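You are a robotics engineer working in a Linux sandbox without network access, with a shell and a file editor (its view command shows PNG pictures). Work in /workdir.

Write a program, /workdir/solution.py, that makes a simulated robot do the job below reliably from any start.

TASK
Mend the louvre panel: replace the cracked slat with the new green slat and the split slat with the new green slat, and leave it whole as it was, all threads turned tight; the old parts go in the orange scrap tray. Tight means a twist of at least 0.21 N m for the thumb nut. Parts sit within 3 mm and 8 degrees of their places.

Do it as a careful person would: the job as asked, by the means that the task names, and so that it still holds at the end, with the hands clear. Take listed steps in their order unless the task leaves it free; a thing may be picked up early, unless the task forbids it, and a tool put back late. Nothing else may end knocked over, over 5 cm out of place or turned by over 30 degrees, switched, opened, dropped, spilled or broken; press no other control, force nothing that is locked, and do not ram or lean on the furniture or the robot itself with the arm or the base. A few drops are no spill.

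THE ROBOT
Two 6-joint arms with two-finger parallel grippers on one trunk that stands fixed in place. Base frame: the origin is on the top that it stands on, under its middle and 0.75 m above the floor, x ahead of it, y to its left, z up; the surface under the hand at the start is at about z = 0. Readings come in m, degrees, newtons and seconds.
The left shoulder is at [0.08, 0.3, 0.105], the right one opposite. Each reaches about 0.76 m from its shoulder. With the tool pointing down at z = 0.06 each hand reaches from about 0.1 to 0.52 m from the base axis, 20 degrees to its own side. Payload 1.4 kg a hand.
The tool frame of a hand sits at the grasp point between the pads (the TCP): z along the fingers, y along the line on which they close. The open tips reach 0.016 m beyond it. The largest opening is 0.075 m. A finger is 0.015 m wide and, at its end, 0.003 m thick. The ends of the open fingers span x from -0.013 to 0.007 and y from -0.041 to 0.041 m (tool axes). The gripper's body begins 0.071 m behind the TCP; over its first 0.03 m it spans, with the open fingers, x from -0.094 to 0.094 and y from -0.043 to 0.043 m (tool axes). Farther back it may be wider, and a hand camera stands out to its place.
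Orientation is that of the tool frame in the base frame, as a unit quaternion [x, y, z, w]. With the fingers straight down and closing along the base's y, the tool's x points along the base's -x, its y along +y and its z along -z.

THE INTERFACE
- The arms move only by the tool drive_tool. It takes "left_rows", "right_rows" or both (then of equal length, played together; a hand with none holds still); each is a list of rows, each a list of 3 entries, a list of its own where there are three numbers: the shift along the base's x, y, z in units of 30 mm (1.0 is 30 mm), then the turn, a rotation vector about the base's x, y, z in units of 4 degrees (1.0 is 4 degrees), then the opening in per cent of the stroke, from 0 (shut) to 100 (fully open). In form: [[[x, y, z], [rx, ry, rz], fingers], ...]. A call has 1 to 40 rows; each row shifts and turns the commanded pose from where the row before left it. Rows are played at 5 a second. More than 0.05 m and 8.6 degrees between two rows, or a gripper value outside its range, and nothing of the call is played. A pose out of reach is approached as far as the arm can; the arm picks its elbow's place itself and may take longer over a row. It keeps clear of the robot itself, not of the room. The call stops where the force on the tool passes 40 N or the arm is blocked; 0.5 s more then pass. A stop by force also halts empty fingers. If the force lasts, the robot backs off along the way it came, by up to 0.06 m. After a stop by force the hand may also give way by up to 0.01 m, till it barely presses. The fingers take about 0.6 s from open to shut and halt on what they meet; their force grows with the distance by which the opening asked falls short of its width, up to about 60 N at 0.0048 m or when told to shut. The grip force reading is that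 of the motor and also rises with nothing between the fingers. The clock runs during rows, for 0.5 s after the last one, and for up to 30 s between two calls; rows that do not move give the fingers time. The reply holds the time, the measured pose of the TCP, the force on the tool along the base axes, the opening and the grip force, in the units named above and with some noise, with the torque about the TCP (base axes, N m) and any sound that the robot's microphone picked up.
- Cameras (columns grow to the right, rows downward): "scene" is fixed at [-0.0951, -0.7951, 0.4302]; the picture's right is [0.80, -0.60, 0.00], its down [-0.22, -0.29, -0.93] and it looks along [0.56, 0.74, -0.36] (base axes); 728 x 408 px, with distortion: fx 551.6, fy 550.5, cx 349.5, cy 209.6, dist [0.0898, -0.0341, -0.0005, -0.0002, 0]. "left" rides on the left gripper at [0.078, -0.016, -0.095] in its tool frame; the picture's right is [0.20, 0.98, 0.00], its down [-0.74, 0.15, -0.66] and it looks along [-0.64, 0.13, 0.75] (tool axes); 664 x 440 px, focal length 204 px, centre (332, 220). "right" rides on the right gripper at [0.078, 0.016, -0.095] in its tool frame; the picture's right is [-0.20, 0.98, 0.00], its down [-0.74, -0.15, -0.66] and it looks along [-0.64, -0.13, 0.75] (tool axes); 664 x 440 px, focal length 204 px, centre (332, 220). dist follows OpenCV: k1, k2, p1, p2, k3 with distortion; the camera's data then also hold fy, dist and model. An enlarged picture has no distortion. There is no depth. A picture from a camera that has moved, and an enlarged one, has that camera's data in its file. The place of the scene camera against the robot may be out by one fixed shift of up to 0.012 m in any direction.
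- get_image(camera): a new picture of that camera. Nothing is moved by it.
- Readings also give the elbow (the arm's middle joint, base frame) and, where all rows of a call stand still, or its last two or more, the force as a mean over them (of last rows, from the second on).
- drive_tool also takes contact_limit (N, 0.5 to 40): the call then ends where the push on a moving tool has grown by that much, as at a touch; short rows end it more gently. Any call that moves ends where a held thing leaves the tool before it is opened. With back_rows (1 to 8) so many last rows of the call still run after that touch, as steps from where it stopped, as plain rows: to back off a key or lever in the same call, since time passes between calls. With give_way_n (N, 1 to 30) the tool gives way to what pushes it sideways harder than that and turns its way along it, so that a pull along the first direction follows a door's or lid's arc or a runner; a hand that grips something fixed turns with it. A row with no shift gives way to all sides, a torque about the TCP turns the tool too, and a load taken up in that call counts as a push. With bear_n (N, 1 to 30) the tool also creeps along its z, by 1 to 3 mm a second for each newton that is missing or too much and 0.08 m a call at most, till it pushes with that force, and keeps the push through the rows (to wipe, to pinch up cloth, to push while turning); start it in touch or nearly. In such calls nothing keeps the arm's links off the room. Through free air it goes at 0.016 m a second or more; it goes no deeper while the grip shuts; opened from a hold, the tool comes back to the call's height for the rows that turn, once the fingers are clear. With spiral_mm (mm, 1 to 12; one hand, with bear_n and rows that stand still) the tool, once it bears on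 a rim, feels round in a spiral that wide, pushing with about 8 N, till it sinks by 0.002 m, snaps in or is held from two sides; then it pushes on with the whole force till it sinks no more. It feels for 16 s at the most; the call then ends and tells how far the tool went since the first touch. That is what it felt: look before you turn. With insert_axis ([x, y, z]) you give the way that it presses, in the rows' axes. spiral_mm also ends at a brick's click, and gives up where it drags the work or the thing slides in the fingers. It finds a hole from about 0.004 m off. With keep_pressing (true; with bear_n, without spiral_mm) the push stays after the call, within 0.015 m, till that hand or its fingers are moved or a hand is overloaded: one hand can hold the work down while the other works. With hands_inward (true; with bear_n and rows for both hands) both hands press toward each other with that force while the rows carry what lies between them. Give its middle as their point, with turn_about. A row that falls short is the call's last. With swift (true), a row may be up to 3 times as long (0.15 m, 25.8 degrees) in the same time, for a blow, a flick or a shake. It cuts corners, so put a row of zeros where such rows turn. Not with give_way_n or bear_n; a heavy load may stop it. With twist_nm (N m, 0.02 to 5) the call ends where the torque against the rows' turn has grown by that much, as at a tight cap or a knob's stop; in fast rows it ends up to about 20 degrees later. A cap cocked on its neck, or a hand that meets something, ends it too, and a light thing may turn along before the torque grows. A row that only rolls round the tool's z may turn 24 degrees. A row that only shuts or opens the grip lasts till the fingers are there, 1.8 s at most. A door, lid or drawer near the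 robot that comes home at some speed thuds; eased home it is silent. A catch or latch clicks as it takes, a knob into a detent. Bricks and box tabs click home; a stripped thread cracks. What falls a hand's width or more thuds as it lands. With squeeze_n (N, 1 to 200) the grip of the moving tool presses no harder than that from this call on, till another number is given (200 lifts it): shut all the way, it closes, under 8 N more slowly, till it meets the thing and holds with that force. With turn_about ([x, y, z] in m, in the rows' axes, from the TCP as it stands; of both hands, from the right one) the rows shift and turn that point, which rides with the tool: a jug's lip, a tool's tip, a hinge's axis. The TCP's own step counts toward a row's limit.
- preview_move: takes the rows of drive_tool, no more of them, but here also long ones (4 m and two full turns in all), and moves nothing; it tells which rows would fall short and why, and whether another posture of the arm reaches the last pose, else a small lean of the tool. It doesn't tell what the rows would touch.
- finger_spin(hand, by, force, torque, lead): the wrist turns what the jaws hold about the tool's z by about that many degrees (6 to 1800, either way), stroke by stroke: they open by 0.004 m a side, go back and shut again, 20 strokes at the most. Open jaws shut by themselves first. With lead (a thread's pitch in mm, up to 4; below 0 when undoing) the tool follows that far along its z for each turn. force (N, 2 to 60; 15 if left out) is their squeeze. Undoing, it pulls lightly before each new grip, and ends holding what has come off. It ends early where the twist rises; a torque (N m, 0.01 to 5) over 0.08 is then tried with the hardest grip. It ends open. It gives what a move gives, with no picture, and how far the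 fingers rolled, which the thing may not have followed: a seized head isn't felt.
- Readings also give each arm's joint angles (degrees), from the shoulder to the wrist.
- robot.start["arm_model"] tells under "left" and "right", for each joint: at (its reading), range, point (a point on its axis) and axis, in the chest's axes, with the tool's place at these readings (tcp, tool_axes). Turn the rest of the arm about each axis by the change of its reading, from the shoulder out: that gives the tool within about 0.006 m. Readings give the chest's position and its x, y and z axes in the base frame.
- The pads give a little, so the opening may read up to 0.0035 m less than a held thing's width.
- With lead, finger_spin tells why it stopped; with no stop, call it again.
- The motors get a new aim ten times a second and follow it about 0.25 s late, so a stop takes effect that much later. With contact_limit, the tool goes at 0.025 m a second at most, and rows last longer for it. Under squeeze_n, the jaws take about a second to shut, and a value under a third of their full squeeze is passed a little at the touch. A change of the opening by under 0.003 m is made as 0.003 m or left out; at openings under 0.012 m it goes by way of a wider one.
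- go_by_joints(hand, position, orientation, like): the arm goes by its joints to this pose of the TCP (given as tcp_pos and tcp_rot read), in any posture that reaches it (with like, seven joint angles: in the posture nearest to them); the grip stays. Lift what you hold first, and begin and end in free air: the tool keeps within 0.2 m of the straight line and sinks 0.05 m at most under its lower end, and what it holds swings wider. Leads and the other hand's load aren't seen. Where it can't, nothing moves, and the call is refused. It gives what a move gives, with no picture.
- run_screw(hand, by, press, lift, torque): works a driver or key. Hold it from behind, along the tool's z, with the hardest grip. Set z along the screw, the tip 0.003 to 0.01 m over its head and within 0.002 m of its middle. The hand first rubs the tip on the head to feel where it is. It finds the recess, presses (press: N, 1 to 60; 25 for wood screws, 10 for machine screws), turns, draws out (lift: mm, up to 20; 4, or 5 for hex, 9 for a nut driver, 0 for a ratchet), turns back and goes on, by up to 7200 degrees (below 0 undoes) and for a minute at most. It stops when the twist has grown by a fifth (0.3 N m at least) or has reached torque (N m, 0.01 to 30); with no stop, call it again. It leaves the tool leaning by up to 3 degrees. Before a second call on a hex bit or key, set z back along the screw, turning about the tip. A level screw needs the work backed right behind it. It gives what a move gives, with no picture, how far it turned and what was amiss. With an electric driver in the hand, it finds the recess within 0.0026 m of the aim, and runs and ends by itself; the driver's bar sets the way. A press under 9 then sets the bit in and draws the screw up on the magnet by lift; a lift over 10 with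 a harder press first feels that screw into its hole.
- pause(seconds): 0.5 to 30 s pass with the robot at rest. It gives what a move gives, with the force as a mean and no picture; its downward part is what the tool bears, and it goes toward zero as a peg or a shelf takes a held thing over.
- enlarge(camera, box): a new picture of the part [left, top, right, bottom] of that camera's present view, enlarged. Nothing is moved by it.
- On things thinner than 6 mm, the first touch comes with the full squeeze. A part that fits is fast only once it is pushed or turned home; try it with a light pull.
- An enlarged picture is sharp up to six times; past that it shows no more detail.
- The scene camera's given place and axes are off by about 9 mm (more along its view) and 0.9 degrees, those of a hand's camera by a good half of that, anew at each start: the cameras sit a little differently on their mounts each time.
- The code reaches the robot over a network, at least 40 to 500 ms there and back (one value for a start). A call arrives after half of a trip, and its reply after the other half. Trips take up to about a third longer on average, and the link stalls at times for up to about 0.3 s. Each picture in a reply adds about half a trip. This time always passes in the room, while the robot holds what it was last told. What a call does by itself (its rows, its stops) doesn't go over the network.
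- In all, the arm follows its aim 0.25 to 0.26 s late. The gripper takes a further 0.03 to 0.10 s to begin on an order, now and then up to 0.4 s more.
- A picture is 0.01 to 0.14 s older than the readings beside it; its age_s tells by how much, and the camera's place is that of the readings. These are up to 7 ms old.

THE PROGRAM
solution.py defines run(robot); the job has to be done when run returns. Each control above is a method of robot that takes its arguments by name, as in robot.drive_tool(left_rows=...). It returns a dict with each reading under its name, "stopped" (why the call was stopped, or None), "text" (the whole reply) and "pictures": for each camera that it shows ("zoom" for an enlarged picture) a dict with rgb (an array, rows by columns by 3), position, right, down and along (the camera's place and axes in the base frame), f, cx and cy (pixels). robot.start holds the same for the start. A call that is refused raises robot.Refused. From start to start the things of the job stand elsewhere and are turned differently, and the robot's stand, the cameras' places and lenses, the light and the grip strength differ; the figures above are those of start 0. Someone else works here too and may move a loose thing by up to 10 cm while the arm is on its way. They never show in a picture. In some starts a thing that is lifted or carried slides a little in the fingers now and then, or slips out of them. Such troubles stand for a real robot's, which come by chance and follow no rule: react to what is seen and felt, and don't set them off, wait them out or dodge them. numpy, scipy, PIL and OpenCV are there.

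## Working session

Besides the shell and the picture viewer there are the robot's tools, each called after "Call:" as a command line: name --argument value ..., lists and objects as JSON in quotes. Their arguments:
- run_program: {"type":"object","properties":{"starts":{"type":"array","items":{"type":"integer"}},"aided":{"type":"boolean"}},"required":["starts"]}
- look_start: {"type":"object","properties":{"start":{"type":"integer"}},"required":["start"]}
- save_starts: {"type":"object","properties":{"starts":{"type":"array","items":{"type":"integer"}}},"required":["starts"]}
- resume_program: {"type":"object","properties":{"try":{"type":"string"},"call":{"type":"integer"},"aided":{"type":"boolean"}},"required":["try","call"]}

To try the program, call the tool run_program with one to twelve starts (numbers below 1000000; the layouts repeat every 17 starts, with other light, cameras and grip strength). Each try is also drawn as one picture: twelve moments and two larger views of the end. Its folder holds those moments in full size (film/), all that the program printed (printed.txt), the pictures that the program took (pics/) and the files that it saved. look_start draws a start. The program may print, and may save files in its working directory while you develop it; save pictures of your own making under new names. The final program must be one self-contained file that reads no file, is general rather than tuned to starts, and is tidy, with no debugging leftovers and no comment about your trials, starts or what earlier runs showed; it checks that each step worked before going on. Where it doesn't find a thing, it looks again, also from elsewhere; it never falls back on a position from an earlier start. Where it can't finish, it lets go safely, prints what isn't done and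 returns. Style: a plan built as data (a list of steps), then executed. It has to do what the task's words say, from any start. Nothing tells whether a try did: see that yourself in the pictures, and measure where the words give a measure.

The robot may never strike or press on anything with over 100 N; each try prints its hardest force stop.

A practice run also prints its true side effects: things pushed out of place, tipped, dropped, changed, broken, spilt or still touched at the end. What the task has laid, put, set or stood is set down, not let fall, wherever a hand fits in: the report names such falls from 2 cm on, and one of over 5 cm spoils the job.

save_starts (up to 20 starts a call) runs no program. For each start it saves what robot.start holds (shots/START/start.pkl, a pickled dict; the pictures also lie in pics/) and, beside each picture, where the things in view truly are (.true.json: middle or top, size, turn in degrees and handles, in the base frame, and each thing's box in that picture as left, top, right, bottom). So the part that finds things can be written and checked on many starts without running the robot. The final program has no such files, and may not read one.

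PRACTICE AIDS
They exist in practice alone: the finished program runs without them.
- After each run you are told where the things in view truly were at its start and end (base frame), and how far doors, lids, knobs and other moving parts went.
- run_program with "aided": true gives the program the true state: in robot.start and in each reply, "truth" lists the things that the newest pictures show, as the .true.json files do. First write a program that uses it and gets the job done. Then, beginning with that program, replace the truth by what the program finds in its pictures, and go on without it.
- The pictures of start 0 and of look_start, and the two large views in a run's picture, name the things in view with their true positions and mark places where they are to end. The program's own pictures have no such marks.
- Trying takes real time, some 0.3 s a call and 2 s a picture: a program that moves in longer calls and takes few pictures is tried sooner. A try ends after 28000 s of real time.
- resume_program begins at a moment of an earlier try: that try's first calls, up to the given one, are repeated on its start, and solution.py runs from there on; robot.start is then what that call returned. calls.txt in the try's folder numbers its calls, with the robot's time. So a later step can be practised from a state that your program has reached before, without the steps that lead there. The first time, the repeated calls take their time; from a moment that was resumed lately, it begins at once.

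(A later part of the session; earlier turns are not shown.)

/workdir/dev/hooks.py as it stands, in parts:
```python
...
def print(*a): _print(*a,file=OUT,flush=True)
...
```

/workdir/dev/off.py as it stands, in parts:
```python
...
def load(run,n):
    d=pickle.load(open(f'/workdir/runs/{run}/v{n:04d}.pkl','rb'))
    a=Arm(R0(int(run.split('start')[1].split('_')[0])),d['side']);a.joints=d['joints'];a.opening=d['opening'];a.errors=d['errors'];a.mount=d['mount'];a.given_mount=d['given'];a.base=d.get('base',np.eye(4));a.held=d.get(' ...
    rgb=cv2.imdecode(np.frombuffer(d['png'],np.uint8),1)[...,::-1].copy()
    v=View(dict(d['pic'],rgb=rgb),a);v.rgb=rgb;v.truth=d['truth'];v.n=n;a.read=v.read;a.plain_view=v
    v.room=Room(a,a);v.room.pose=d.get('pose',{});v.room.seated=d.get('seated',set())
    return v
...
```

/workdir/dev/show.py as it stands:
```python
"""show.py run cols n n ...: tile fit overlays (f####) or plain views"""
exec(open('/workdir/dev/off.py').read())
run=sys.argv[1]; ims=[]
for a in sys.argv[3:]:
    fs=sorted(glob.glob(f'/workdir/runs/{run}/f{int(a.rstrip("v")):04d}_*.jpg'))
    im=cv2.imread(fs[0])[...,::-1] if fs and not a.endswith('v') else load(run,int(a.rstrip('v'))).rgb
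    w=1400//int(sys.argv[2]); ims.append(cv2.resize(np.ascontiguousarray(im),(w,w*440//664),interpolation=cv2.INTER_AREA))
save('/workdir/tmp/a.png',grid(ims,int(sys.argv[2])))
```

Call:
run_program --starts '[2,7,34,35,36,37,39,40,41,42,44,46]' --aided true

```text
start 2: the program ran to its end; ended at 2388 s after 1663 calls; force stops 0; side effects: none; picture: runs/018_start2/film.png
truly, at the start (base frame, m): green louvre frame middle [0.352, -0.173, 0.025], turned -88.0 degrees; green slat middle [0.342, -0.073, 0.021], turned -88.0 degrees; green slat middle [0.319, 0.219, 0.03], turned -80.0 degrees; green slat middle [0.345, -0.153, 0.021], turned -88.0 degrees; green slat middle [0.347, -0.193, 0.021], turned -88.0 degrees; green slat middle [0.33, 0.158, 0.03], turned -80.0 degrees; green slat middle [0.35, -0.273, 0.021], turned -88.0 degrees; cover strip middle [0.256, -0.176, 0.032], turned -88.0 degrees; cover strip middle [0.436, -0.169, 0.032], turned -88.0 degrees; thumb nut middle [0.256, -0.176, 0.044], turned -88.0 degrees; thumb nut middle [0.436, -0.169, 0.044], turned -88.0 degrees; cracked slat middle [0.344, -0.113, 0.021], turned -88.0 degrees; split slat middle [0.348, -0.233, 0.021], turned -88.0 degrees; orange scrap tray top [0.334, 0.365, 0.004], turned -90.0 degrees; orange scrap tray middle [0.334, 0.365, 0.015], turned -90.0 degrees; slat rest middle [0.325, 0.188, 0.012], turned -80.0 degrees
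truly, at the end (base frame, m): green louvre frame middle [0.349, -0.173, 0.025], turned -89.0 degrees; green slat middle [0.343, -0.073, 0.021], turned -89.0 degrees; green slat middle [0.344, -0.233, 0.021], turned -89.0 degrees; green slat middle [0.344, -0.153, 0.021], turned -89.0 degrees; green slat middle [0.344, -0.193, 0.021], turned -89.0 degrees; green slat middle [0.343, -0.113, 0.021], turned -89.0 degrees; green slat middle [0.345, -0.273, 0.021], turned -89.0 degrees; cover strip middle [0.254, -0.174, 0.032], turned -89.0 degrees; cover strip middle [0.434, -0.172, 0.032], turned -89.0 degrees; thumb nut middle [0.254, -0.175, 0.044], turned 68.0 degrees; thumb nut middle [0.434, -0.172, 0.044], turned 68.0 degrees; cracked slat middle [0.333, 0.401, 0.012], turned -92.0 degrees; split slat middle [0.331, 0.341, 0.012], turned -92.0 degrees; orange scrap tray top [0.333, 0.367, 0.004], turned -90.0 degrees; orange scrap tray middle [0.333, 0.367, 0.015], turned -90.0 degrees; slat rest middle [0.325, 0.188, 0.012], turned -80.0 degrees
truly, parts that move: desk fan speed dial turns from 0 (shut) to 120 (open) degrees: 0 at the start, 0 to 0 on the way, 0 at the end; mosquito heater switch turns from -7 (shut) to 7 (open) degrees: -7 at the start, -7 to -7 on the way, -7 at the end
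15 a strip slipped out of the fingers 742
20 a strip does not go into its seat 1195

start 7: the program ran to its end; ended at 2430 s after 1708 calls; force stops 0; side effects: none; picture: runs/018_start7/film.png
truly, at the start (base frame, m): green louvre frame middle [0.338, -0.171, 0.025], turned -102.0 degrees; green slat middle [0.354, -0.072, 0.021], turned -102.0 degrees; green slat middle [0.328, 0.243, 0.03], turned -89.0 degrees; green slat middle [0.337, -0.15, 0.021], turned -102.0 degrees; green slat middle [0.329, -0.189, 0.021], turned -102.0 degrees; green slat middle [0.329, 0.181, 0.03], turned -89.0 degrees; green slat middle [0.312, -0.268, 0.021], turned -102.0 degrees; cover strip middle [0.245, -0.151, 0.032], turned -102.0 degrees; cover strip middle [0.421, -0.189, 0.032], turned -102.0 degrees; thumb nut middle [0.245, -0.151, 0.044], turned -102.0 degrees; thumb nut middle [0.421, -0.189, 0.044], turned -102.0 degrees; cracked slat middle [0.346, -0.111, 0.021], turned -102.0 degrees; split slat middle [0.32, -0.229, 0.021], turned -102.0 degrees; orange scrap tray top [0.332, 0.37, 0.004], turned -90.0 degrees; orange scrap tray middle [0.332, 0.37, 0.015], turned -90.0 degrees; slat rest middle [0.328, 0.212, 0.012], turned -89.0 degrees
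truly, at the end (base frame, m): green louvre frame middle [0.334, -0.172, 0.025], turned -102.0 degrees; green slat middle [0.351, -0.073, 0.021], turned -102.0 degrees; green slat middle [0.317, -0.229, 0.021], turned -102.0 degrees; green slat middle [0.334, -0.151, 0.021], turned -102.0 degrees; green slat middle [0.325, -0.19, 0.021], turned -102.0 degrees; green slat middle [0.342, -0.112, 0.021], turned -102.0 degrees; green slat middle [0.309, -0.268, 0.021], turned -102.0 degrees; cover strip middle [0.241, -0.152, 0.032], turned -102.0 degrees; cover strip middle [0.417, -0.19, 0.032], turned -102.0 degrees; thumb nut middle [0.241, -0.152, 0.044], turned 45.0 degrees; thumb nut middle [0.417, -0.19, 0.044], turned -137.0 degrees; cracked slat middle [0.335, 0.404, 0.012], turned -92.0 degrees; split slat middle [0.331, 0.341, 0.012], turned -92.0 degrees; orange scrap tray top [0.332, 0.373, 0.004], turned -90.0 degrees; orange scrap tray middle [0.332, 0.373, 0.015], turned -90.0 degrees; slat rest middle [0.328, 0.212, 0.012], turned -89.0 degrees
truly, parts that move: mosquito heater switch turns from -7 (shut) to 7 (open) degrees: -7 at the start, -7 to -7 on the way, -7 at the end; desk fan speed dial turns from 0 (shut) to 120 (open) degrees: 0 at the start, 0 to 0 on the way, 0 at the end
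8 the fingers did not get hold of a slat 361
10 a slat slipped out of the fingers 541
14 a slat does not sit in its seat 838
24 a nut slipped out of the fingers 1369

start 34: the program ran to its end; ended at 3417 s after 1872 calls; force stops 0; side effects: none; picture: runs/018_start34/film.png
truly, at the start (base frame, m): green louvre frame middle [0.359, -0.162, 0.025], turned -83.0 degrees; green slat middle [0.342, -0.063, 0.021], turned -83.0 degrees; green slat middle [0.333, 0.21, 0.03], turned -104.0 degrees; green slat middle [0.352, -0.143, 0.021], turned -83.0 degrees; green slat middle [0.356, -0.182, 0.021], turned -83.0 degrees; green slat middle [0.318, 0.15, 0.03], turned -104.0 degrees; green slat middle [0.366, -0.262, 0.021], turned -83.0 degrees; cover strip middle [0.265, -0.173, 0.032], turned -83.0 degrees; cover strip middle [0.443, -0.152, 0.032], turned -83.0 degrees; thumb nut middle [0.265, -0.173, 0.044], turned -83.0 degrees; thumb nut middle [0.443, -0.152, 0.044], turned -83.0 degrees; cracked slat middle [0.347, -0.103, 0.021], turned -83.0 degrees; split slat middle [0.361, -0.222, 0.021], turned -83.0 degrees; orange scrap tray top [0.326, 0.365, 0.004], turned -92.0 degrees; orange scrap tray middle [0.326, 0.365, 0.015], turned -92.0 degrees; slat rest middle [0.326, 0.18, 0.012], turned -104.0 degrees
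truly, at the end (base frame, m): green louvre frame middle [0.361, -0.159, 0.025], turned -87.0 degrees; green slat middle [0.35, -0.059, 0.021], turned -87.0 degrees; green slat middle [0.358, -0.219, 0.021], turned -87.0 degrees; green slat middle [0.355, -0.139, 0.021], turned -87.0 degrees; green slat middle [0.356, -0.179, 0.021], turned -87.0 degrees; green slat middle [0.352, -0.099, 0.021], turned -87.0 degrees; green slat middle [0.361, -0.259, 0.021], turned -87.0 degrees; cover strip middle [0.265, -0.164, 0.032], turned -87.0 degrees; cover strip middle [0.445, -0.155, 0.032], turned -87.0 degrees; thumb nut middle [0.265, -0.164, 0.044], turned 66.0 degrees; thumb nut middle [0.445, -0.155, 0.044], turned 91.0 degrees; cracked slat middle [0.326, 0.399, 0.012], turned -92.0 degrees; split slat middle [0.323, 0.338, 0.012], turned -91.0 degrees; orange scrap tray top [0.325, 0.366, 0.004], turned -92.0 degrees; orange scrap tray middle [0.325, 0.366, 0.015], turned -92.0 degrees; desk fan speed dial middle [0.467, 0.553, 0.047], turned to 0.0 degrees (shut 0.0, open 120.0)
truly, parts that move: desk fan speed dial turns from 0 (shut) to 120 (open) degrees: 0 at the start, 0 to 0 on the way, 0 at the end; mosquito heater switch turns from -7 (shut) to 7 (open) degrees: -7 at the start, -7 to -7 on the way, -7 at the end
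13 the fingers did not get hold of a slat 699
13 the fingers did not get hold of a slat 712
14 a slat does not sit in its seat 767
24 the frame does not stay in sight 1401
24 the frame does not stay in sight 1477
24 the frame does not stay in sight 1548

start 35: the program ran to its end; ended at 538 s after 362 calls; force stops 0; side effects: none; picture: runs/018_start35/film.png
truly, at the start (base frame, m): green louvre frame middle [0.373, -0.184, 0.025], turned -91.0 degrees; green slat middle [0.368, -0.084, 0.021], turned -91.0 degrees; green slat middle [0.33, 0.204, 0.03], turned -77.0 degrees; green slat middle [0.367, -0.164, 0.021], turned -91.0 degrees; green slat middle [0.367, -0.204, 0.021], turned -91.0 degrees; green slat middle [0.344, 0.144, 0.03], turned -77.0 degrees; green slat middle [0.366, -0.284, 0.021], turned -91.0 degrees; cover strip middle [0.277, -0.183, 0.032], turned -91.0 degrees; cover strip middle [0.457, -0.185, 0.032], turned -91.0 degrees; thumb nut middle [0.277, -0.183, 0.044], turned -91.0 degrees; thumb nut middle [0.457, -0.185, 0.044], turned -91.0 degrees; cracked slat middle [0.368, -0.124, 0.021], turned -91.0 degrees; split slat middle [0.366, -0.244, 0.021], turned -91.0 degrees; orange scrap tray top [0.329, 0.368, 0.004], turned -88.0 degrees; orange scrap tray middle [0.329, 0.368, 0.015], turned -88.0 degrees; slat rest middle [0.337, 0.174, 0.012], turned -77.0 degrees
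truly, at the end (base frame, m): green louvre frame middle [0.372, -0.278, 0.025], turned -41.0 degrees; green slat middle [0.292, -0.218, 0.021], turned -40.0 degrees; green slat middle [0.33, 0.204, 0.03], turned -77.0 degrees; green slat middle [0.354, -0.269, 0.021], turned -41.0 degrees; green slat middle [0.384, -0.295, 0.021], turned -40.0 degrees; green slat middle [0.344, 0.144, 0.03], turned -77.0 degrees; green slat middle [0.445, -0.347, 0.021], turned -41.0 degrees; cover strip middle [0.31, -0.351, 0.032], turned -41.0 degrees; cover strip middle [0.427, -0.213, 0.032], turned -40.0 degrees; thumb nut middle [0.189, -0.165, 0.007], turned -3.0 degrees; thumb nut middle [0.458, -0.426, 0.011], turned 15.0 degrees; cracked slat middle [0.322, -0.244, 0.021], turned -41.0 degrees; split slat middle [0.415, -0.321, 0.021], turned -40.0 degrees; orange scrap tray top [0.329, 0.368, 0.004], turned -88.0 degrees; orange scrap tray middle [0.329, 0.368, 0.015], turned -88.0 degrees; desk fan speed dial middle [0.467, 0.553, 0.047], turned to 0.0 degrees (shut 0.0, open 120.0)
truly, parts that move: desk fan speed dial turns from 0 (shut) to 120 (open) degrees: 0 at the start, 0 to 0 on the way, 0 at the end; mosquito heater switch turns from -7 (shut) to 7 (open) degrees: -7 at the start, -7 to -7 on the way, -7 at the end
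5 the fingers did not get hold of a nut 225
5 the right arm met something on its way 272
5 the right arm met something on its way 286
5 the right arm met something on its way 305
5 the right arm met something on its way 324
5 the right arm met something on its way 336
FAILED take off the far nut

start 36: the program ran to its end; ended at 2021 s after 1434 calls; force stops 0; side effects: none; picture: runs/018_start36/film.png
truly, at the start (base frame, m): green louvre frame middle [0.352, -0.173, 0.025], turned -88.0 degrees; green slat middle [0.342, -0.073, 0.021], turned -88.0 degrees; green slat middle [0.319, 0.219, 0.03], turned -80.0 degrees; green slat middle [0.345, -0.153, 0.021], turned -88.0 degrees; green slat middle [0.347, -0.193, 0.021], turned -88.0 degrees; green slat middle [0.33, 0.158, 0.03], turned -80.0 degrees; green slat middle [0.35, -0.273, 0.021], turned -88.0 degrees; cover strip middle [0.256, -0.176, 0.032], turned -88.0 degrees; cover strip middle [0.436, -0.169, 0.032], turned -88.0 degrees; thumb nut middle [0.256, -0.176, 0.044], turned -88.0 degrees; thumb nut middle [0.436, -0.169, 0.044], turned -88.0 degrees; cracked slat middle [0.344, -0.113, 0.021], turned -88.0 degrees; split slat middle [0.348, -0.233, 0.021], turned -88.0 degrees; orange scrap tray top [0.334, 0.365, 0.004], turned -90.0 degrees; orange scrap tray middle [0.334, 0.365, 0.015], turned -90.0 degrees; slat rest middle [0.325, 0.188, 0.012], turned -80.0 degrees
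truly, at the end (base frame, m): green louvre frame middle [0.351, -0.162, 0.025], turned -96.0 degrees; green slat middle [0.356, -0.062, 0.021], turned -96.0 degrees; green slat middle [0.339, -0.221, 0.021], turned -96.0 degrees; green slat middle [0.347, -0.141, 0.021], turned -96.0 degrees; green slat middle [0.343, -0.181, 0.021], turned -96.0 degrees; green slat middle [0.352, -0.102, 0.021], turned -96.0 degrees; green slat middle [0.335, -0.261, 0.021], turned -96.0 degrees; cover strip middle [0.256, -0.153, 0.032], turned -96.0 degrees; cover strip middle [0.435, -0.171, 0.032], turned -96.0 degrees; thumb nut middle [0.256, -0.152, 0.044], turned 60.0 degrees; thumb nut middle [0.435, -0.171, 0.044], turned 56.0 degrees; cracked slat middle [0.334, 0.401, 0.012], turned -91.0 degrees; split slat middle [0.335, 0.342, 0.012], turned -89.0 degrees; orange scrap tray top [0.334, 0.37, 0.004], turned -90.0 degrees; orange scrap tray middle [0.334, 0.37, 0.015], turned -90.0 degrees; desk fan speed dial middle [0.467, 0.553, 0.047], turned to 0.0 degrees (shut 0.0, open 120.0)
truly, parts that move: desk fan speed dial turns from 0 (shut) to 120 (open) degrees: 0 at the start, 0 to 0 on the way, 0 at the end; mosquito heater switch turns from -7 (shut) to 7 (open) degrees: -7 at the start, -7 to -7 on the way, -7 at the end

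start 37: the program ran to its end; ended at 2831 s after 1784 calls; force stops 0; side effects: none; picture: runs/018_start37/film.png
truly, at the start (base frame, m): green louvre frame middle [0.358, -0.164, 0.025], turned -92.0 degrees; green slat middle [0.357, -0.064, 0.021], turned -92.0 degrees; green slat middle [0.322, 0.238, 0.03], turned -94.0 degrees; green slat middle [0.354, -0.144, 0.021], turned -92.0 degrees; green slat middle [0.352, -0.183, 0.021], turned -92.0 degrees; green slat middle [0.318, 0.176, 0.03], turned -94.0 degrees; green slat middle [0.349, -0.263, 0.021], turned -92.0 degrees; cover strip middle [0.263, -0.16, 0.032], turned -92.0 degrees; cover strip middle [0.443, -0.167, 0.032], turned -92.0 degrees; thumb nut middle [0.263, -0.16, 0.044], turned -92.0 degrees; thumb nut middle [0.443, -0.167, 0.044], turned -92.0 degrees; cracked slat middle [0.355, -0.104, 0.021], turned -92.0 degrees; split slat middle [0.35, -0.223, 0.021], turned -92.0 degrees; orange scrap tray top [0.32, 0.37, 0.004], turned -90.0 degrees; orange scrap tray middle [0.32, 0.37, 0.015], turned -90.0 degrees; slat rest middle [0.32, 0.207, 0.012], turned -94.0 degrees
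truly, at the end (base frame, m): green louvre frame middle [0.368, -0.158, 0.025], turned -95.0 degrees; green slat middle [0.372, -0.058, 0.021], turned -95.0 degrees; green slat middle [0.358, -0.217, 0.021], turned -95.0 degrees; green slat middle [0.364, -0.137, 0.021], turned -95.0 degrees; green slat middle [0.361, -0.177, 0.021], turned -95.0 degrees; green slat middle [0.368, -0.098, 0.021], turned -95.0 degrees; green slat middle [0.355, -0.257, 0.021], turned -95.0 degrees; cover strip middle [0.273, -0.151, 0.032], turned -95.0 degrees; cover strip middle [0.453, -0.165, 0.032], turned -95.0 degrees; thumb nut middle [0.273, -0.15, 0.044], turned 56.0 degrees; thumb nut middle [0.452, -0.165, 0.044], turned 51.0 degrees; cracked slat middle [0.321, 0.409, 0.012], turned -94.0 degrees; split slat middle [0.316, 0.351, 0.012], turned -93.0 degrees; orange scrap tray top [0.32, 0.373, 0.004], turned -90.0 degrees; orange scrap tray middle [0.32, 0.373, 0.015], turned -90.0 degrees; slat rest middle [0.32, 0.207, 0.012], turned -94.0 degrees
truly, parts that move: mosquito heater switch turns from -7 (shut) to 7 (open) degrees: -7 at the start, -7 to -7 on the way, -7 at the end; desk fan speed dial turns from 0 (shut) to 120 (open) degrees: 0 at the start, 0 to 0 on the way, 0 at the end
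13 the fingers did not get hold of a slat 734
23 a strip does not go into its seat 1286
24 a nut does not go into its seat 1444

start 39: the program ran to its end; ended at 2210 s after 1629 calls; force stops 0; side effects: none; picture: runs/018_start39/film.png
truly, at the start (base frame, m): green louvre frame middle [0.33, -0.169, 0.025], turned -99.0 degrees; green slat middle [0.341, -0.07, 0.021], turned -99.0 degrees; green slat middle [0.33, 0.225, 0.03], turned -91.0 degrees; green slat middle [0.328, -0.149, 0.021], turned -99.0 degrees; green slat middle [0.321, -0.188, 0.021], turned -99.0 degrees; green slat middle [0.329, 0.163, 0.03], turned -91.0 degrees; green slat middle [0.308, -0.267, 0.021], turned -99.0 degrees; cover strip middle [0.236, -0.154, 0.032], turned -99.0 degrees; cover strip middle [0.413, -0.183, 0.032], turned -99.0 degrees; thumb nut middle [0.236, -0.154, 0.044], turned -99.0 degrees; thumb nut middle [0.413, -0.183, 0.044], turned -99.0 degrees; cracked slat middle [0.334, -0.109, 0.021], turned -99.0 degrees; split slat middle [0.315, -0.228, 0.021], turned -99.0 degrees; orange scrap tray top [0.333, 0.362, 0.004], turned -88.0 degrees; orange scrap tray middle [0.333, 0.362, 0.015], turned -88.0 degrees; slat rest middle [0.33, 0.194, 0.012], turned -91.0 degrees
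truly, at the end (base frame, m): green louvre frame middle [0.328, -0.169, 0.025], turned -100.0 degrees; green slat middle [0.34, -0.07, 0.021], turned -100.0 degrees; green slat middle [0.313, -0.227, 0.021], turned -100.0 degrees; green slat middle [0.326, -0.148, 0.021], turned -100.0 degrees; green slat middle [0.319, -0.188, 0.021], turned -100.0 degrees; green slat middle [0.333, -0.109, 0.021], turned -100.0 degrees; green slat middle [0.306, -0.266, 0.021], turned -100.0 degrees; cover strip middle [0.234, -0.153, 0.032], turned -100.0 degrees; cover strip middle [0.411, -0.184, 0.032], turned -100.0 degrees; thumb nut middle [0.233, -0.153, 0.044], turned 47.0 degrees; thumb nut middle [0.411, -0.184, 0.044], turned 45.0 degrees; cracked slat middle [0.332, 0.396, 0.012], turned -87.0 degrees; split slat middle [0.334, 0.34, 0.012], turned -87.0 degrees; orange scrap tray middle [0.333, 0.37, 0.015], turned -88.0 degrees; slat rest middle [0.33, 0.194, 0.012], turned -91.0 degrees; desk fan speed dial middle [0.467, 0.553, 0.047], turned to 0.0 degrees (shut 0.0, open 120.0)
truly, parts that move: desk fan speed dial turns from 0 (shut) to 120 (open) degrees: 0 at the start, 0 to 0 on the way, 0 at the end; mosquito heater switch turns from -7 (shut) to 7 (open) degrees: -7 at the start, -7 to -7 on the way, -7 at the end
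9 a slat does not go into its seat 469
12 a slat is not to be seen in the left hand 780
12 a slat is not to be seen in the left hand 825

start 40: the program ran to its end; ended at 2428 s after 1715 calls; force stops 0; side effects: none; picture: runs/018_start40/film.png
truly, at the start (base frame, m): green louvre frame middle [0.338, -0.181, 0.025], turned -96.0 degrees; green slat middle [0.343, -0.081, 0.021], turned -96.0 degrees; green slat middle [0.335, 0.213, 0.03], turned -80.0 degrees; green slat middle [0.335, -0.16, 0.021], turned -96.0 degrees; green slat middle [0.331, -0.2, 0.021], turned -96.0 degrees; green slat middle [0.346, 0.152, 0.03], turned -80.0 degrees; green slat middle [0.322, -0.28, 0.021], turned -96.0 degrees; cover strip middle [0.243, -0.171, 0.032], turned -96.0 degrees; cover strip middle [0.422, -0.189, 0.032], turned -96.0 degrees; thumb nut middle [0.243, -0.171, 0.044], turned -96.0 degrees; thumb nut middle [0.422, -0.189, 0.044], turned -96.0 degrees; cracked slat middle [0.339, -0.12, 0.021], turned -96.0 degrees; split slat middle [0.326, -0.24, 0.021], turned -96.0 degrees; orange scrap tray top [0.313, 0.358, 0.004], turned -91.0 degrees; orange scrap tray middle [0.313, 0.358, 0.015], turned -91.0 degrees; slat rest middle [0.34, 0.182, 0.012], turned -80.0 degrees
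truly, at the end (base frame, m): green louvre frame middle [0.333, -0.178, 0.025], turned -97.0 degrees; green slat middle [0.34, -0.078, 0.021], turned -97.0 degrees; green slat middle [0.32, -0.237, 0.021], turned -97.0 degrees; green slat middle [0.33, -0.157, 0.021], turned -97.0 degrees; green slat middle [0.325, -0.198, 0.021], turned -97.0 degrees; green slat middle [0.335, -0.118, 0.021], turned -97.0 degrees; green slat middle [0.316, -0.277, 0.021], turned -97.0 degrees; cover strip middle [0.239, -0.167, 0.032], turned -97.0 degrees; cover strip middle [0.417, -0.19, 0.032], turned -97.0 degrees; thumb nut middle [0.238, -0.166, 0.044], turned 53.0 degrees; thumb nut middle [0.417, -0.189, 0.044], turned 51.0 degrees; cracked slat middle [0.313, 0.395, 0.012], turned -91.0 degrees; split slat middle [0.314, 0.33, 0.012], turned -91.0 degrees; orange scrap tray middle [0.313, 0.36, 0.015], turned -91.0 degrees; desk fan speed dial middle [0.467, 0.553, 0.047], turned to 0.0 degrees (shut 0.0, open 120.0); slat rest middle [0.34, 0.182, 0.012], turned -80.0 degrees
truly, parts that move: desk fan speed dial turns from 0 (shut) to 120 (open) degrees: 0 at the start, 0 to 0 on the way, 0 at the end; mosquito heater switch turns from -7 (shut) to 7 (open) degrees: -7 at the start, -7 to -7 on the way, -7 at the end
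13 the fingers did not get hold of a slat 914

start 41: the program ran to its end; ended at 2175 s after 1695 calls; force stops 0; side effects: none; picture: runs/018_start41/film.png
truly, at the start (base frame, m): green louvre frame middle [0.338, -0.171, 0.025], turned -102.0 degrees; green slat middle [0.354, -0.072, 0.021], turned -102.0 degrees; green slat middle [0.328, 0.243, 0.03], turned -89.0 degrees; green slat middle [0.337, -0.15, 0.021], turned -102.0 degrees; green slat middle [0.329, -0.189, 0.021], turned -102.0 degrees; green slat middle [0.329, 0.181, 0.03], turned -89.0 degrees; green slat middle [0.312, -0.268, 0.021], turned -102.0 degrees; cover strip middle [0.245, -0.151, 0.032], turned -102.0 degrees; cover strip middle [0.421, -0.189, 0.032], turned -102.0 degrees; thumb nut middle [0.245, -0.151, 0.044], turned -102.0 degrees; thumb nut middle [0.421, -0.189, 0.044], turned -102.0 degrees; cracked slat middle [0.346, -0.111, 0.021], turned -102.0 degrees; split slat middle [0.32, -0.229, 0.021], turned -102.0 degrees; orange scrap tray top [0.332, 0.37, 0.004], turned -90.0 degrees; orange scrap tray middle [0.332, 0.37, 0.015], turned -90.0 degrees; slat rest middle [0.328, 0.212, 0.012], turned -89.0 degrees
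truly, at the end (base frame, m): green louvre frame middle [0.329, -0.169, 0.025], turned -101.0 degrees; green slat middle [0.345, -0.067, 0.028], turned -104.0 degrees; green slat middle [0.312, -0.227, 0.021], turned -102.0 degrees; green slat middle [0.328, -0.149, 0.021], turned -102.0 degrees; green slat middle [0.32, -0.188, 0.021], turned -102.0 degrees; green slat middle [0.336, -0.109, 0.021], turned -102.0 degrees; green slat middle [0.304, -0.266, 0.021], turned -102.0 degrees; cover strip middle [0.263, -0.457, 0.005], turned -180.0 degrees; cover strip middle [0.412, -0.187, 0.033], turned -102.0 degrees; thumb nut middle [0.189, -0.098, 0.007], turned 74.0 degrees; thumb nut middle [0.454, -0.433, 0.007], turned 71.0 degrees; cracked slat middle [0.337, 0.403, 0.012], turned -92.0 degrees; split slat middle [0.333, 0.343, 0.012], turned -92.0 degrees; orange scrap tray top [0.332, 0.375, 0.004], turned -90.0 degrees; orange scrap tray middle [0.332, 0.375, 0.015], turned -90.0 degrees; slat rest middle [0.328, 0.212, 0.012], turned -89.0 degrees
truly, parts that move: mosquito heater switch turns from -7 (shut) to 7 (open) degrees: -7 at the start, -7 to -7 on the way, -7 at the end; desk fan speed dial turns from 0 (shut) to 120 (open) degrees: 0 at the start, 0 to 0 on the way, 0 at the end
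9 a slat does not go into its seat 456
14 a slat does not sit in its seat 873
19 a strip does not go into its seat 1201
19 a strip does not go into its seat 1308
19 a strip does not go into its seat 1414
19 a strip slipped out of the fingers 1447
19 a strip does not go into its seat 1564
19 a strip does not go into its seat 1677
FAILED put on the near strip

start 42: the program ran to its end; ended at 2122 s after 1613 calls; force stops 0; side effects: none; picture: runs/018_start42/film.png
truly, at the start (base frame, m): green louvre frame middle [0.337, -0.188, 0.025], turned -92.0 degrees; green slat middle [0.335, -0.087, 0.021], turned -92.0 degrees; green slat middle [0.335, 0.232, 0.03], turned -88.0 degrees; green slat middle [0.332, -0.167, 0.021], turned -92.0 degrees; green slat middle [0.331, -0.207, 0.021], turned -92.0 degrees; green slat middle [0.337, 0.17, 0.03], turned -88.0 degrees; green slat middle [0.327, -0.287, 0.021], turned -92.0 degrees; cover strip middle [0.242, -0.184, 0.032], turned -92.0 degrees; cover strip middle [0.421, -0.191, 0.032], turned -92.0 degrees; thumb nut middle [0.242, -0.184, 0.044], turned -92.0 degrees; thumb nut middle [0.421, -0.191, 0.044], turned -92.0 degrees; cracked slat middle [0.334, -0.127, 0.021], turned -92.0 degrees; split slat middle [0.329, -0.247, 0.021], turned -92.0 degrees; orange scrap tray top [0.32, 0.37, 0.004], turned -90.0 degrees; orange scrap tray middle [0.32, 0.37, 0.015], turned -90.0 degrees; slat rest middle [0.336, 0.201, 0.012], turned -88.0 degrees
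truly, at the end (base frame, m): green louvre frame middle [0.335, -0.189, 0.025], turned -93.0 degrees; green slat middle [0.335, -0.089, 0.021], turned -93.0 degrees; green slat middle [0.327, -0.249, 0.021], turned -93.0 degrees; green slat middle [0.331, -0.169, 0.021], turned -93.0 degrees; green slat middle [0.329, -0.209, 0.021], turned -92.0 degrees; green slat middle [0.332, -0.129, 0.021], turned -93.0 degrees; green slat middle [0.326, -0.288, 0.021], turned -93.0 degrees; cover strip middle [0.239, -0.185, 0.032], turned -92.0 degrees; cover strip middle [0.419, -0.193, 0.032], turned -93.0 degrees; thumb nut middle [0.239, -0.185, 0.044], turned 59.0 degrees; thumb nut middle [0.419, -0.193, 0.044], turned -76.0 degrees; cracked slat middle [0.323, 0.407, 0.012], turned -92.0 degrees; split slat middle [0.322, 0.347, 0.012], turned -92.0 degrees; orange scrap tray top [0.32, 0.372, 0.004], turned -90.0 degrees; orange scrap tray middle [0.32, 0.372, 0.015], turned -90.0 degrees; slat rest middle [0.336, 0.201, 0.012], turned -88.0 degrees
truly, parts that move: mosquito heater switch turns from -7 (shut) to 7 (open) degrees: -7 at the start, -7 to -7 on the way, -7 at the end; desk fan speed dial turns from 0 (shut) to 120 (open) degrees: 0 at the start, 0 to 0 on the way, 0 at the end
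6 a strip slipped out of the fingers 246
10 a slat slipped out of the fingers 512
19 the fingers did not get hold of a strip 1007
24 a nut slipped out of the fingers 1271

start 44: the program ran to its end; ended at 2154 s after 1604 calls; force stops 0; side effects: none; picture: runs/018_start44/film.png
truly, at the start (base frame, m): green louvre frame middle [0.295, -0.168, 0.025], turned -104.0 degrees; green slat middle [0.314, -0.07, 0.021], turned -104.0 degrees; green slat middle [0.264, 0.23, 0.03], turned -83.0 degrees; green slat middle [0.295, -0.147, 0.021], turned -104.0 degrees; green slat middle [0.285, -0.186, 0.021], turned -104.0 degrees; green slat middle [0.272, 0.168, 0.03], turned -83.0 degrees; green slat middle [0.266, -0.264, 0.021], turned -104.0 degrees; cover strip middle [0.203, -0.145, 0.032], turned -104.0 degrees; cover strip middle [0.377, -0.189, 0.032], turned -104.0 degrees; thumb nut middle [0.203, -0.145, 0.044], turned -104.0 degrees; thumb nut middle [0.377, -0.189, 0.044], turned -104.0 degrees; cracked slat middle [0.304, -0.109, 0.021], turned -104.0 degrees; split slat middle [0.275, -0.225, 0.021], turned -104.0 degrees; orange scrap tray top [0.27, 0.37, 0.004], turned -90.0 degrees; louvre leaflet middle [0.57, -0.285, 0.133], turned -90.0 degrees; orange scrap tray middle [0.27, 0.37, 0.015], turned -90.0 degrees
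truly, at the end (base frame, m): green louvre frame middle [0.289, -0.165, 0.025], turned -102.0 degrees; green slat middle [0.307, -0.062, 0.028], turned -105.0 degrees; green slat middle [0.272, -0.223, 0.021], turned -102.0 degrees; green slat middle [0.288, -0.144, 0.021], turned -102.0 degrees; green slat middle [0.28, -0.183, 0.021], turned -102.0 degrees; green slat middle [0.297, -0.106, 0.021], turned -102.0 degrees; green slat middle [0.264, -0.261, 0.021], turned -102.0 degrees; cover strip middle [0.261, -0.468, 0.005], turned 180.0 degrees; cover strip middle [0.373, -0.183, 0.033], turned -102.0 degrees; thumb nut middle [0.149, -0.087, 0.007], turned 73.0 degrees; thumb nut middle [0.428, -0.428, 0.007], turned 69.0 degrees; cracked slat middle [0.273, 0.406, 0.012], turned -92.0 degrees; split slat middle [0.272, 0.344, 0.012], turned -88.0 degrees; orange scrap tray top [0.27, 0.373, 0.004], turned -90.0 degrees; orange scrap tray middle [0.27, 0.373, 0.015], turned -90.0 degrees; desk fan speed dial middle [0.417, 0.553, 0.047], turned to 0.0 degrees (shut 0.0, open 120.0)
truly, parts that move: desk fan speed dial turns from 0 (shut) to 120 (open) degrees: 0 at the start, 0 to 0 on the way, 0 at the end; mosquito heater switch turns from -7 (shut) to 7 (open) degrees: -7 at the start, -7 to -7 on the way, -7 at the end
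13 the fingers did not get hold of a slat 681
19 a strip does not go into its seat 1018
19 a strip does not go into its seat 1131
19 a strip does not go into its seat 1246
19 a strip does not go into its seat 1360
19 a strip does not go into its seat 1473
19 a strip does not go into its seat 1584
FAILED put on the near strip

start 46: the program ran to its end; ended at 2029 s after 1320 calls; force stops 0; side effects: none; picture: runs/018_start46/film.png
truly, at the start (base frame, m): green louvre frame middle [0.328, -0.19, 0.025], turned -92.0 degrees; green slat middle [0.326, -0.09, 0.021], turned -92.0 degrees; green slat middle [0.32, 0.225, 0.03], turned -97.0 degrees; green slat middle [0.323, -0.17, 0.021], turned -92.0 degrees; green slat middle [0.321, -0.21, 0.021], turned -92.0 degrees; green slat middle [0.312, 0.164, 0.03], turned -97.0 degrees; green slat middle [0.318, -0.29, 0.021], turned -92.0 degrees; cover strip middle [0.232, -0.186, 0.032], turned -92.0 degrees; cover strip middle [0.412, -0.194, 0.032], turned -92.0 degrees; thumb nut middle [0.412, -0.194, 0.044], turned -92.0 degrees; cracked slat middle [0.325, -0.13, 0.021], turned -92.0 degrees; split slat middle [0.319, -0.25, 0.021], turned -92.0 degrees; orange scrap tray top [0.32, 0.37, 0.004], turned -90.0 degrees; orange scrap tray middle [0.32, 0.37, 0.015], turned -90.0 degrees; slat rest middle [0.316, 0.194, 0.012], turned -97.0 degrees; louvre leaflet middle [0.62, -0.285, 0.133], turned -90.0 degrees
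truly, at the end (base frame, m): green louvre frame middle [0.327, -0.193, 0.025], turned -92.0 degrees; green slat middle [0.326, -0.092, 0.021], turned -92.0 degrees; green slat middle [0.32, -0.252, 0.021], turned -92.0 degrees; green slat middle [0.322, -0.172, 0.021], turned -92.0 degrees; green slat middle [0.321, -0.212, 0.021], turned -92.0 degrees; green slat middle [0.325, -0.133, 0.021], turned -92.0 degrees; green slat middle [0.319, -0.292, 0.021], turned -92.0 degrees; cover strip middle [0.247, -0.132, 0.039], turned -180.0 degrees; cover strip middle [0.412, -0.196, 0.033], turned -92.0 degrees; thumb nut middle [0.175, -0.125, 0.007], turned 79.0 degrees; thumb nut middle [0.44, -0.393, 0.007], turned 76.0 degrees; cracked slat middle [0.323, 0.407, 0.012], turned -91.0 degrees; split slat middle [0.321, 0.343, 0.012], turned -90.0 degrees; orange scrap tray top [0.32, 0.375, 0.004], turned -90.0 degrees; orange scrap tray middle [0.32, 0.375, 0.015], turned -90.0 degrees; slat rest middle [0.316, 0.194, 0.012], turned -97.0 degrees
truly, parts that move: desk fan speed dial turns from 0 (shut) to 120 (open) degrees: 0 at the start, 0 to 0 on the way, 0 at the end; mosquito heater switch turns from -7 (shut) to 7 (open) degrees: -7 at the start, -7 to -7 on the way, -7 at the end; desk fan vanes turns from 0 (shut) to 180 (open) degrees: 0 at the start, 0 to 0 on the way, 0 at the end
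19 a strip slipped out of the fingers 924
19 a strip slipped out of the fingers 1038
19 a strip slipped out of the fingers 1065
22 a strip slipped out of the fingers 1227
22 a strip slipped out of the fingers 1266
22 a strip lies where the fingers cannot get at it 1289
22 a strip lies where the fingers cannot get at it 1299
22 a strip lies where the fingers cannot get at it 1309
22 a strip lies where the fingers cannot get at it 1319
FAILED near strip again
```

```bash
cd /workdir && cp -r src tmp/src_018 && awk '/=== step 5/{p=1} p' runs/018_start35/out.txt | cut -c1-170 | grep -v "^> choose\|^  grip" | head -60; grep -E "^#(20[0-9]|21[0-9]|22[0-9]) " runs/018_start35/log.txt | cut -c1-170 | tail -22
```

```text
=== step 5 take off the far nut: call 140, clock 216, real 372
DEV spot [460.0 -424.0 0.0 | 0.00 0.00 -0.71]
> unscrew ('nut', 1) #143
   fit [147] 54 [367.2 -179.3 -0.7 | -0.40 -0.11 -0.26] moved [-2.0 1.8 -0.7 | -0.40 -0.12 0.44] 0.90
   fit [148] 54 [367.3 -179.3 -0.7 | -0.39 -0.09 -0.27] moved [0.1 -0.0 -0.7 | -0.39 -0.10 -0.00] 1.00
   fit [153] 54 [368.2 -180.9 -0.7 | -0.44 -0.10 -0.53] moved [0.9 -1.6 -0.7 | -0.44 -0.10 -0.27] 0.94
   fit [157] 54 [367.8 -180.9 -1.0 | -0.44 -0.03 -0.56] moved [-0.4 -0.0 -1.0 | -0.44 -0.03 -0.02] 0.94
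   fit [161] 54 [367.8 -181.2 -0.7 | -0.47 -0.06 -0.56] moved [0.1 -0.3 -0.7 | -0.47 -0.06 -0.00] 0.97
   fit [165] 54 [367.7 -181.3 -0.9 | -0.47 -0.08 -0.60] moved [-0.1 -0.1 -0.9 | -0.47 -0.08 -0.04] 1.00
   fit [170] 54 [367.7 -181.6 -1.1 | -0.46 -0.08 -0.71] moved [0.0 -0.3 -1.1 | -0.46 -0.08 -0.11] 0.94
   fit [174] 54 [367.3 -181.7 -0.7 | -0.48 -0.08 -0.75] moved [-0.4 -0.1 -0.7 | -0.48 -0.09 -0.04] 0.96
   fit [178] 54 [367.4 -181.6 -0.9 | -0.42 -0.09 -0.73] moved [0.1 0.1 -0.9 | -0.42 -0.09 0.02] 0.96
   fit [182] 54 [367.3 -181.6 -1.0 | -0.46 -0.08 -0.78] moved [-0.1 -0.0 -1.0 | -0.46 -0.09 -0.05] 0.95
   fit [186] 54 [367.1 -181.7 -0.8 | -0.44 -0.08 -0.76] moved [-0.2 -0.1 -0.8 | -0.44 -0.08 0.02] 0.96
   fit [190] 54 [367.2 -181.7 -0.9 | -0.46 -0.06 -0.79] moved [0.0 -0.0 -0.9 | -0.46 -0.07 -0.03] 0.96
   fit [195] 54 [367.3 -181.9 -0.7 | -0.47 -0.13 -0.73] moved [0.1 -0.1 -0.7 | -0.47 -0.13 0.06] 0.96
   fit [199] 54 [366.8 -182.1 -1.0 | -0.44 -0.11 -0.85] moved [-0.5 -0.3 -1.0 | -0.44 -0.11 -0.12] 0.97
   fit [203] 54 [367.7 -182.7 0.3 | 0.35 0.06 -1.07] moved [0.9 -0.5 0.3 | 0.35 0.06 -0.22] 0.70
DEV gripped [0.5 -0.4 -0.7 | 0.17 -0.09 0.06] 0.0267
   #209 drive_tool stopped in row 4 (right hand): TOUCH
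   fit [212] 54 [366.6 -182.5 -0.8 | -0.43 -0.08 -1.08] moved [-1.1 0.2 -0.8 | -0.43 -0.08 -0.01] 0.96
   #214 drive_tool stopped in row 9 (right hand): the held thing left the tool; the commanded pose is now the measured one
   fit [216] 54 [366.2 -183.1 1.1 | 0.01 0.04 -0.56] moved [-0.4 -0.6 1.1 | 0.01 0.04 0.52] 0.00
   fit [222] 54 [370.0 -182.5 -0.1 | -0.40 -0.14 -2.19] moved [3.4 0.0 -0.1 | -0.39 -0.14 -1.11] 0.02
DEV gripped [0.4 0.7 0.2 | -0.02 -0.11 -0.17] 0.0
TROUBLE the fingers did not get hold of a nut #225
> unscrew ('nut', 1) #227
   fit [231] 54 [368.1 -181.3 0.1 | -0.15 0.20 -1.03] moved [1.4 1.2 0.1 | -0.15 0.20 0.05] 0.01
> find right ('frame', 0) #231
   fit [234] 54 [363.9 -272.1 3.4 | -0.59 0.80 49.64] moved [-0.6 -8.5 3.4 | -0.17 0.95 -2.36] 0.03
   fit [234] 54 [372.3 -277.9 0.9 | -0.02 -0.06 49.62] moved [-0.6 11.4 0.9 | -0.04 -0.05 -2.38] 0.75
   fit [237] 54 [370.6 -278.7 -0.9 | -0.30 0.16 49.54] moved [-1.7 0.7 -0.9 | -0.20 0.26 -0.08] 0.57
   fit [238] 54 [370.7 -278.7 -1.0 | -0.31 0.16 49.53] moved [0.0 -0.0 -1.0 | -0.21 0.27 -0.00] 0.93
DEV gripped [0.5 -0.4 -0.4 | 1.26 -1.71 -4.15] 0.0267
   #243 drive_tool stopped in row 3 (right hand): TOUCH
   fit [246] 54 [369.7 -278.0 -0.5 | -0.25 0.19 49.60] moved [-0.1 1.2 -0.5 | -0.15 0.27 0.06] 0.91
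   #249 drive_tool right hand out of reach, approached as far as the arm can: row 9 (row 9: joint 6 at its end (1 is at the shoulder); short by 0.001 m and 14.0 degrees)
   fit [251] 54 [370.2 -279.2 -0.7 | -0.31 0.09 49.37] moved [-0.5 -1.1 -0.7 | -0.23 0.20 -0.22] 0.85
   #253 drive_tool right hand out of reach, approached as far as the arm can: row 9 (row 9: joint 6 at its end (1 is at the shoulder); short by 0.001 m and 13.0 degrees)
   fit [255] 54 [371.6 -277.2 0.5 | 0.40 0.13 49.62] moved [2.4 0.2 0.5 | 0.40 -0.05 0.25] 0.69
DEV gripped [0.1 0.9 -0.5 | 1.08 -1.66 -4.70] 0.0262
> put_away right #260
   fit [262] 4 [430.7 -210.1 69.5 | 164.43 -68.11 0.76] moved [0.9 -0.1 0.6 | 0.05 0.06 -0.01] 0.45
DEV seek [262] [('0.019 0.45', '[430.7 -210.2 69.6 | 165.70 -65.15 0.91]'), ('0.019 0.43', '[430.8 -210.2 69.7 | 165.58 -64.94 0.96]'), ('0.000 0.00', '[430.0 -209.5 70.1
DEV in hand [0.1 0.0 -0.5 | -0.00 -1.66 0.00] -> [1.0 -0.0 0.1 | 0.05 -1.60 -0.01] 0.45
   fit [270] 4 [461.3 -423.5 51.0 | -125.95 127.68 -1.60] moved [-0.1 -0.1 0.1 | 0.05 -0.02 -0.01] 0.46
DEV seek [270] [('0.018 0.36', '[461.2 -423.6 51.1 | -125.93 127.47 -1.87]'), ('0.018 0.38', '[461.3 -423.5 50.9 | -124.15 129.63 -1.09]'), ('0.000 0.00', '[461.2 -423.6 
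DEV in hand [1.0 -0.0 0.1 | 0.05 -1.60 -0.01] -> [1.0 -0.1 0.2 | 0.05 -1.61 -0.01] 0.46
> lay_down right #270
TROUBLE the right arm met something on its way #272
> put_away right #272
   fit [274] 4 [461.5 -422.8 51.0 | 125.99 -127.48 3.22] moved [0.1 -0.0 -0.1 | 0.04 -0.04 -0.01] 0.47
DEV seek [274] [('0.017 0.36', '[461.5 -422.7 50.9 | 124.17 -129.06 2.69]'), ('0.000 0.00', '[461.4 -422.7 50.9 | 125.93 -127.45 3.22]')]
DEV in hand [1.0 -0.1 0.2 | 0.05 -1.61 -0.01] -> [1.0 -0.0 0.1 | 0.04 -1.65 -0.01] 0.47
   fit [284] 4 [461.3 -426.5 50.3 | -125.55 127.72 -1.20] moved [2.3 0.1 1.1 | 0.01 -0.60 0.01] 0.31
DEV seek [284] [('0.017 0.37', '[461.6 -425.0 47.9 | -123.11 126.62 2.29]'), ('0.000 0.00', '[461.4 -424.2 51.4 | -125.86 128.03 -1.85]')]
DEV in hand [1.0 -0.0 0.1 | 0.04 -1.65 -0.01] -> [3.3 0.1 1.3 | 0.01 -2.26 0.01] 0.31
> lay_down right #284
TROUBLE the right arm met something on its way #286
> put_away right #286
#205 t=329.6 right n=2 {} pos [ 460.5 -187.2   64.4] F [-0.3, 0.8, 0.4] T [0.0, -0.01, -0.03] open 38.3 grip 0 
#206 t=330.6 right n=2 {} pos [ 457.9 -188.8   60.9] F [2.8, 0.6, 0.5] T [-0.01, 0.03, -0.02] open 38.3 grip 0 
#207 t=331.6 right n=2 {} pos [ 458.1 -186.6   62.4] F [-2.8, -0.1, -0.3] T [0.0, -0.01, 0.04] open 38.3 grip 0 
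#208 t=332.8 right n=2 {} pos [ 458.5 -187.    62.4] F [0.0, -1.0, 0.6] T [0.03, -0.01, 0.01] open 26.7 grip 57 
#209 t=334.1 right n=5 {'contact_limit': 5} pos [ 458.5 -188.1   66. ] F [0.1, -0.2, 0.5] T [-0.02, 0.0, -0.01] open 26.7 grip 57 stopped in row 4 (right hand): TOUCH
#210 t=335.3 right n=2 {} pos [ 458.4 -187.    66.3] F [0.9, -0.2, -0.6] T [0.0, 0.0, 0.0] open 37.8 grip 0 
#211 t=337.9 right n=10 {'swift': True} pos [ 454.  -187.6   62.6] F [1.7, 0.7, -0.7] T [-0.01, -0.03, 0.02] open 37.8 grip 0 
#213 t=339.2 right n=2 {} pos [ 453.6 -187.9   64.1] F [1.2, 1.9, -0.3] T [0.01, -0.01, 0.06] open 37.8 grip 0 
#214 t=342.3 right n=12 {'swift': True} pos [ 456.9 -186.4   66.8] F [0.0, 0.3, -0.9] T [0.0, 0.0, -0.03] open 0.0 grip 44 stopped in row 9 (right hand): the held thing l
#215 t=345.1 right n=10 {'swift': True} pos [ 458.8 -188.3   63.7] F [3.1, -0.1, 0.2] T [0.01, -0.03, 0.07] open 38.1 grip 0 
#217 t=346.6 right n=3 {} pos [ 457.3 -187.1   64.9] F [0.5, -0.8, -1.7] T [0.01, -0.05, 0.04] open 37.8 grip 0 
#218 t=347.6 right n=2 {} pos [ 456.2 -186.8   65.9] F [2.8, 0.6, 0.4] T [-0.02, -0.03, 0.06] open 37.8 grip 0 
#219 t=348.7 right n=2 {} pos [ 455.7 -186.6   66.2] F [0.6, 0.0, -0.7] T [-0.02, -0.05, 0.02] open 37.8 grip 0 
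#220 t=352.1 right n=12 {'swift': True} pos [ 445.4 -182.1   67.1] F [1.3, 0.2, -0.4] T [-0.02, -0.02, 0.0] open 0.0 grip 44 
#221 t=355.1 right n=10 {'swift': True} pos [ 445.8 -183.7   69.5] F [-2.7, -0.3, 0.2] T [0.03, -0.01, 0.02] open 38.1 grip 0 
#223 t=356.9 right n=4 {} pos [ 456.7 -186.1   66.9] F [-0.8, -0.7, -0.3] T [0.05, -0.01, 0.0] open 38.1 grip 0 
#224 t=357.9 right n=2 {} pos [ 458.  -185.8   62.5] F [0.9, -0.9, 0.7] T [-0.02, 0.01, 0.0] open 38.1 grip 0 
#225 t=359.0 right n=2 {} pos [ 457.3 -186.2   61.7] F [-1.8, 0.6, -0.5] T [-0.02, -0.05, -0.01] open 0.0 grip 44 
#226 t=360.2 right n=2 {} pos [ 457.7 -186.    61.7] F [-0.5, -0.6, 0.9] T [-0.01, 0.03, 0.03] open 11.1 grip 0 
#227 t=363.2 right n=12 {'contact_limit': 9.0} pos [ 457.4 -186.8  100.2] F [-0.8, -0.5, 0.3] T [-0.01, -0.01, -0.01] open 11.1 grip 0 
#228 t=364.4 right n=2 {} pos [ 457.5 -186.9  100.2] F [-1.2, -0.6, -1.5] T [0.02, 0.01, -0.01] open 38.1 grip 0 
#229 t=368.6 right n=18 {} pos [ 453.5 -188.3   92.7] F [-0.2, 0.2, -0.5] T [-0.01, -0.01, 0.06] open 38.1 grip 0 
```

```bash
cd /workdir && python3 dev/show.py 018_start35 3 203v 212v 216v 222v 270v 274v && python3 - <<'EOF'
exec(open('dev/off.py').read())
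for n in (203,212,216,222,231):
    v=load('018_start35',n); print(n,[(t['name'][-5:],t['centre'],t['yaw'],t['tilt']) for t in v.truth if 'frame' in t['name'] or 'nut' in t['name']])
EOF
grep -E "^#(27[0-3]|28[4-7]) " runs/018_start35/log.txt | cut -c1-170; cat runs/018_start35/calls.txt | sed -n '212,216p' | cut -c1-300
```

```text
203 [('frame', [0.37, -0.186, 0.025], -91.0, 0), ('b nut', [0.212, -0.142, 0.007], 85.0, 0), ('b nut', [0.455, -0.187, 0.05], 84.0, 0)]
212 [('frame', [0.37, -0.186, 0.025], -91.0, 0), ('b nut', [0.212, -0.142, 0.007], 85.0, 0), ('b nut', [0.455, -0.188, 0.05], 86.0, 0)]
216 [('frame', [0.375, -0.274, 0.025], -40.0, 0), ('b nut', [0.189, -0.165, 0.007], -3.0, 0), ('b nut', [0.429, -0.209, 0.05], 129.0, 0)]
222 [('frame', [0.372, -0.277, 0.025], -40.0, 0), ('b nut', [0.189, -0.165, 0.007], -3.0, 0), ('b nut', [0.427, -0.212, 0.05], 129.0, 0)]
231 [('frame', [0.372, -0.277, 0.025], -40.0, 0), ('b nut', [0.189, -0.165, 0.007], -3.0, 0), ('b nut', [0.427, -0.212, 0.05], 129.0, 0)]
#271 t=426.4 right n=2 {} pos [ 460.9 -424.9   52.1] F [-2.6, 2.9, 19.7] T [0.25, 0.29, 0.01] open 26.2 grip 57 
#272 t=427.2 right n=1 {} pos [ 460.6 -424.7   52.8] F [0.2, 2.8, 15.6] T [0.19, 0.27, -0.03] open 26.2 grip 56 
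#285 t=442.5 right n=2 {} pos [ 461.  -425.6   52.2] F [-2.0, 2.3, 18.8] T [0.24, 0.29, -0.01] open 25.9 grip 57 
#286 t=443.3 right n=1 {} pos [ 460.8 -425.7   53. ] F [-0.3, 2.7, 14.2] T [0.12, 0.22, -0.04] open 25.9 grip 57 
212 338.0 s get_image
213 339.2 s drive_tool
214 342.3 s drive_tool
215 345.1 s drive_tool
216 345.2 s get_image
```

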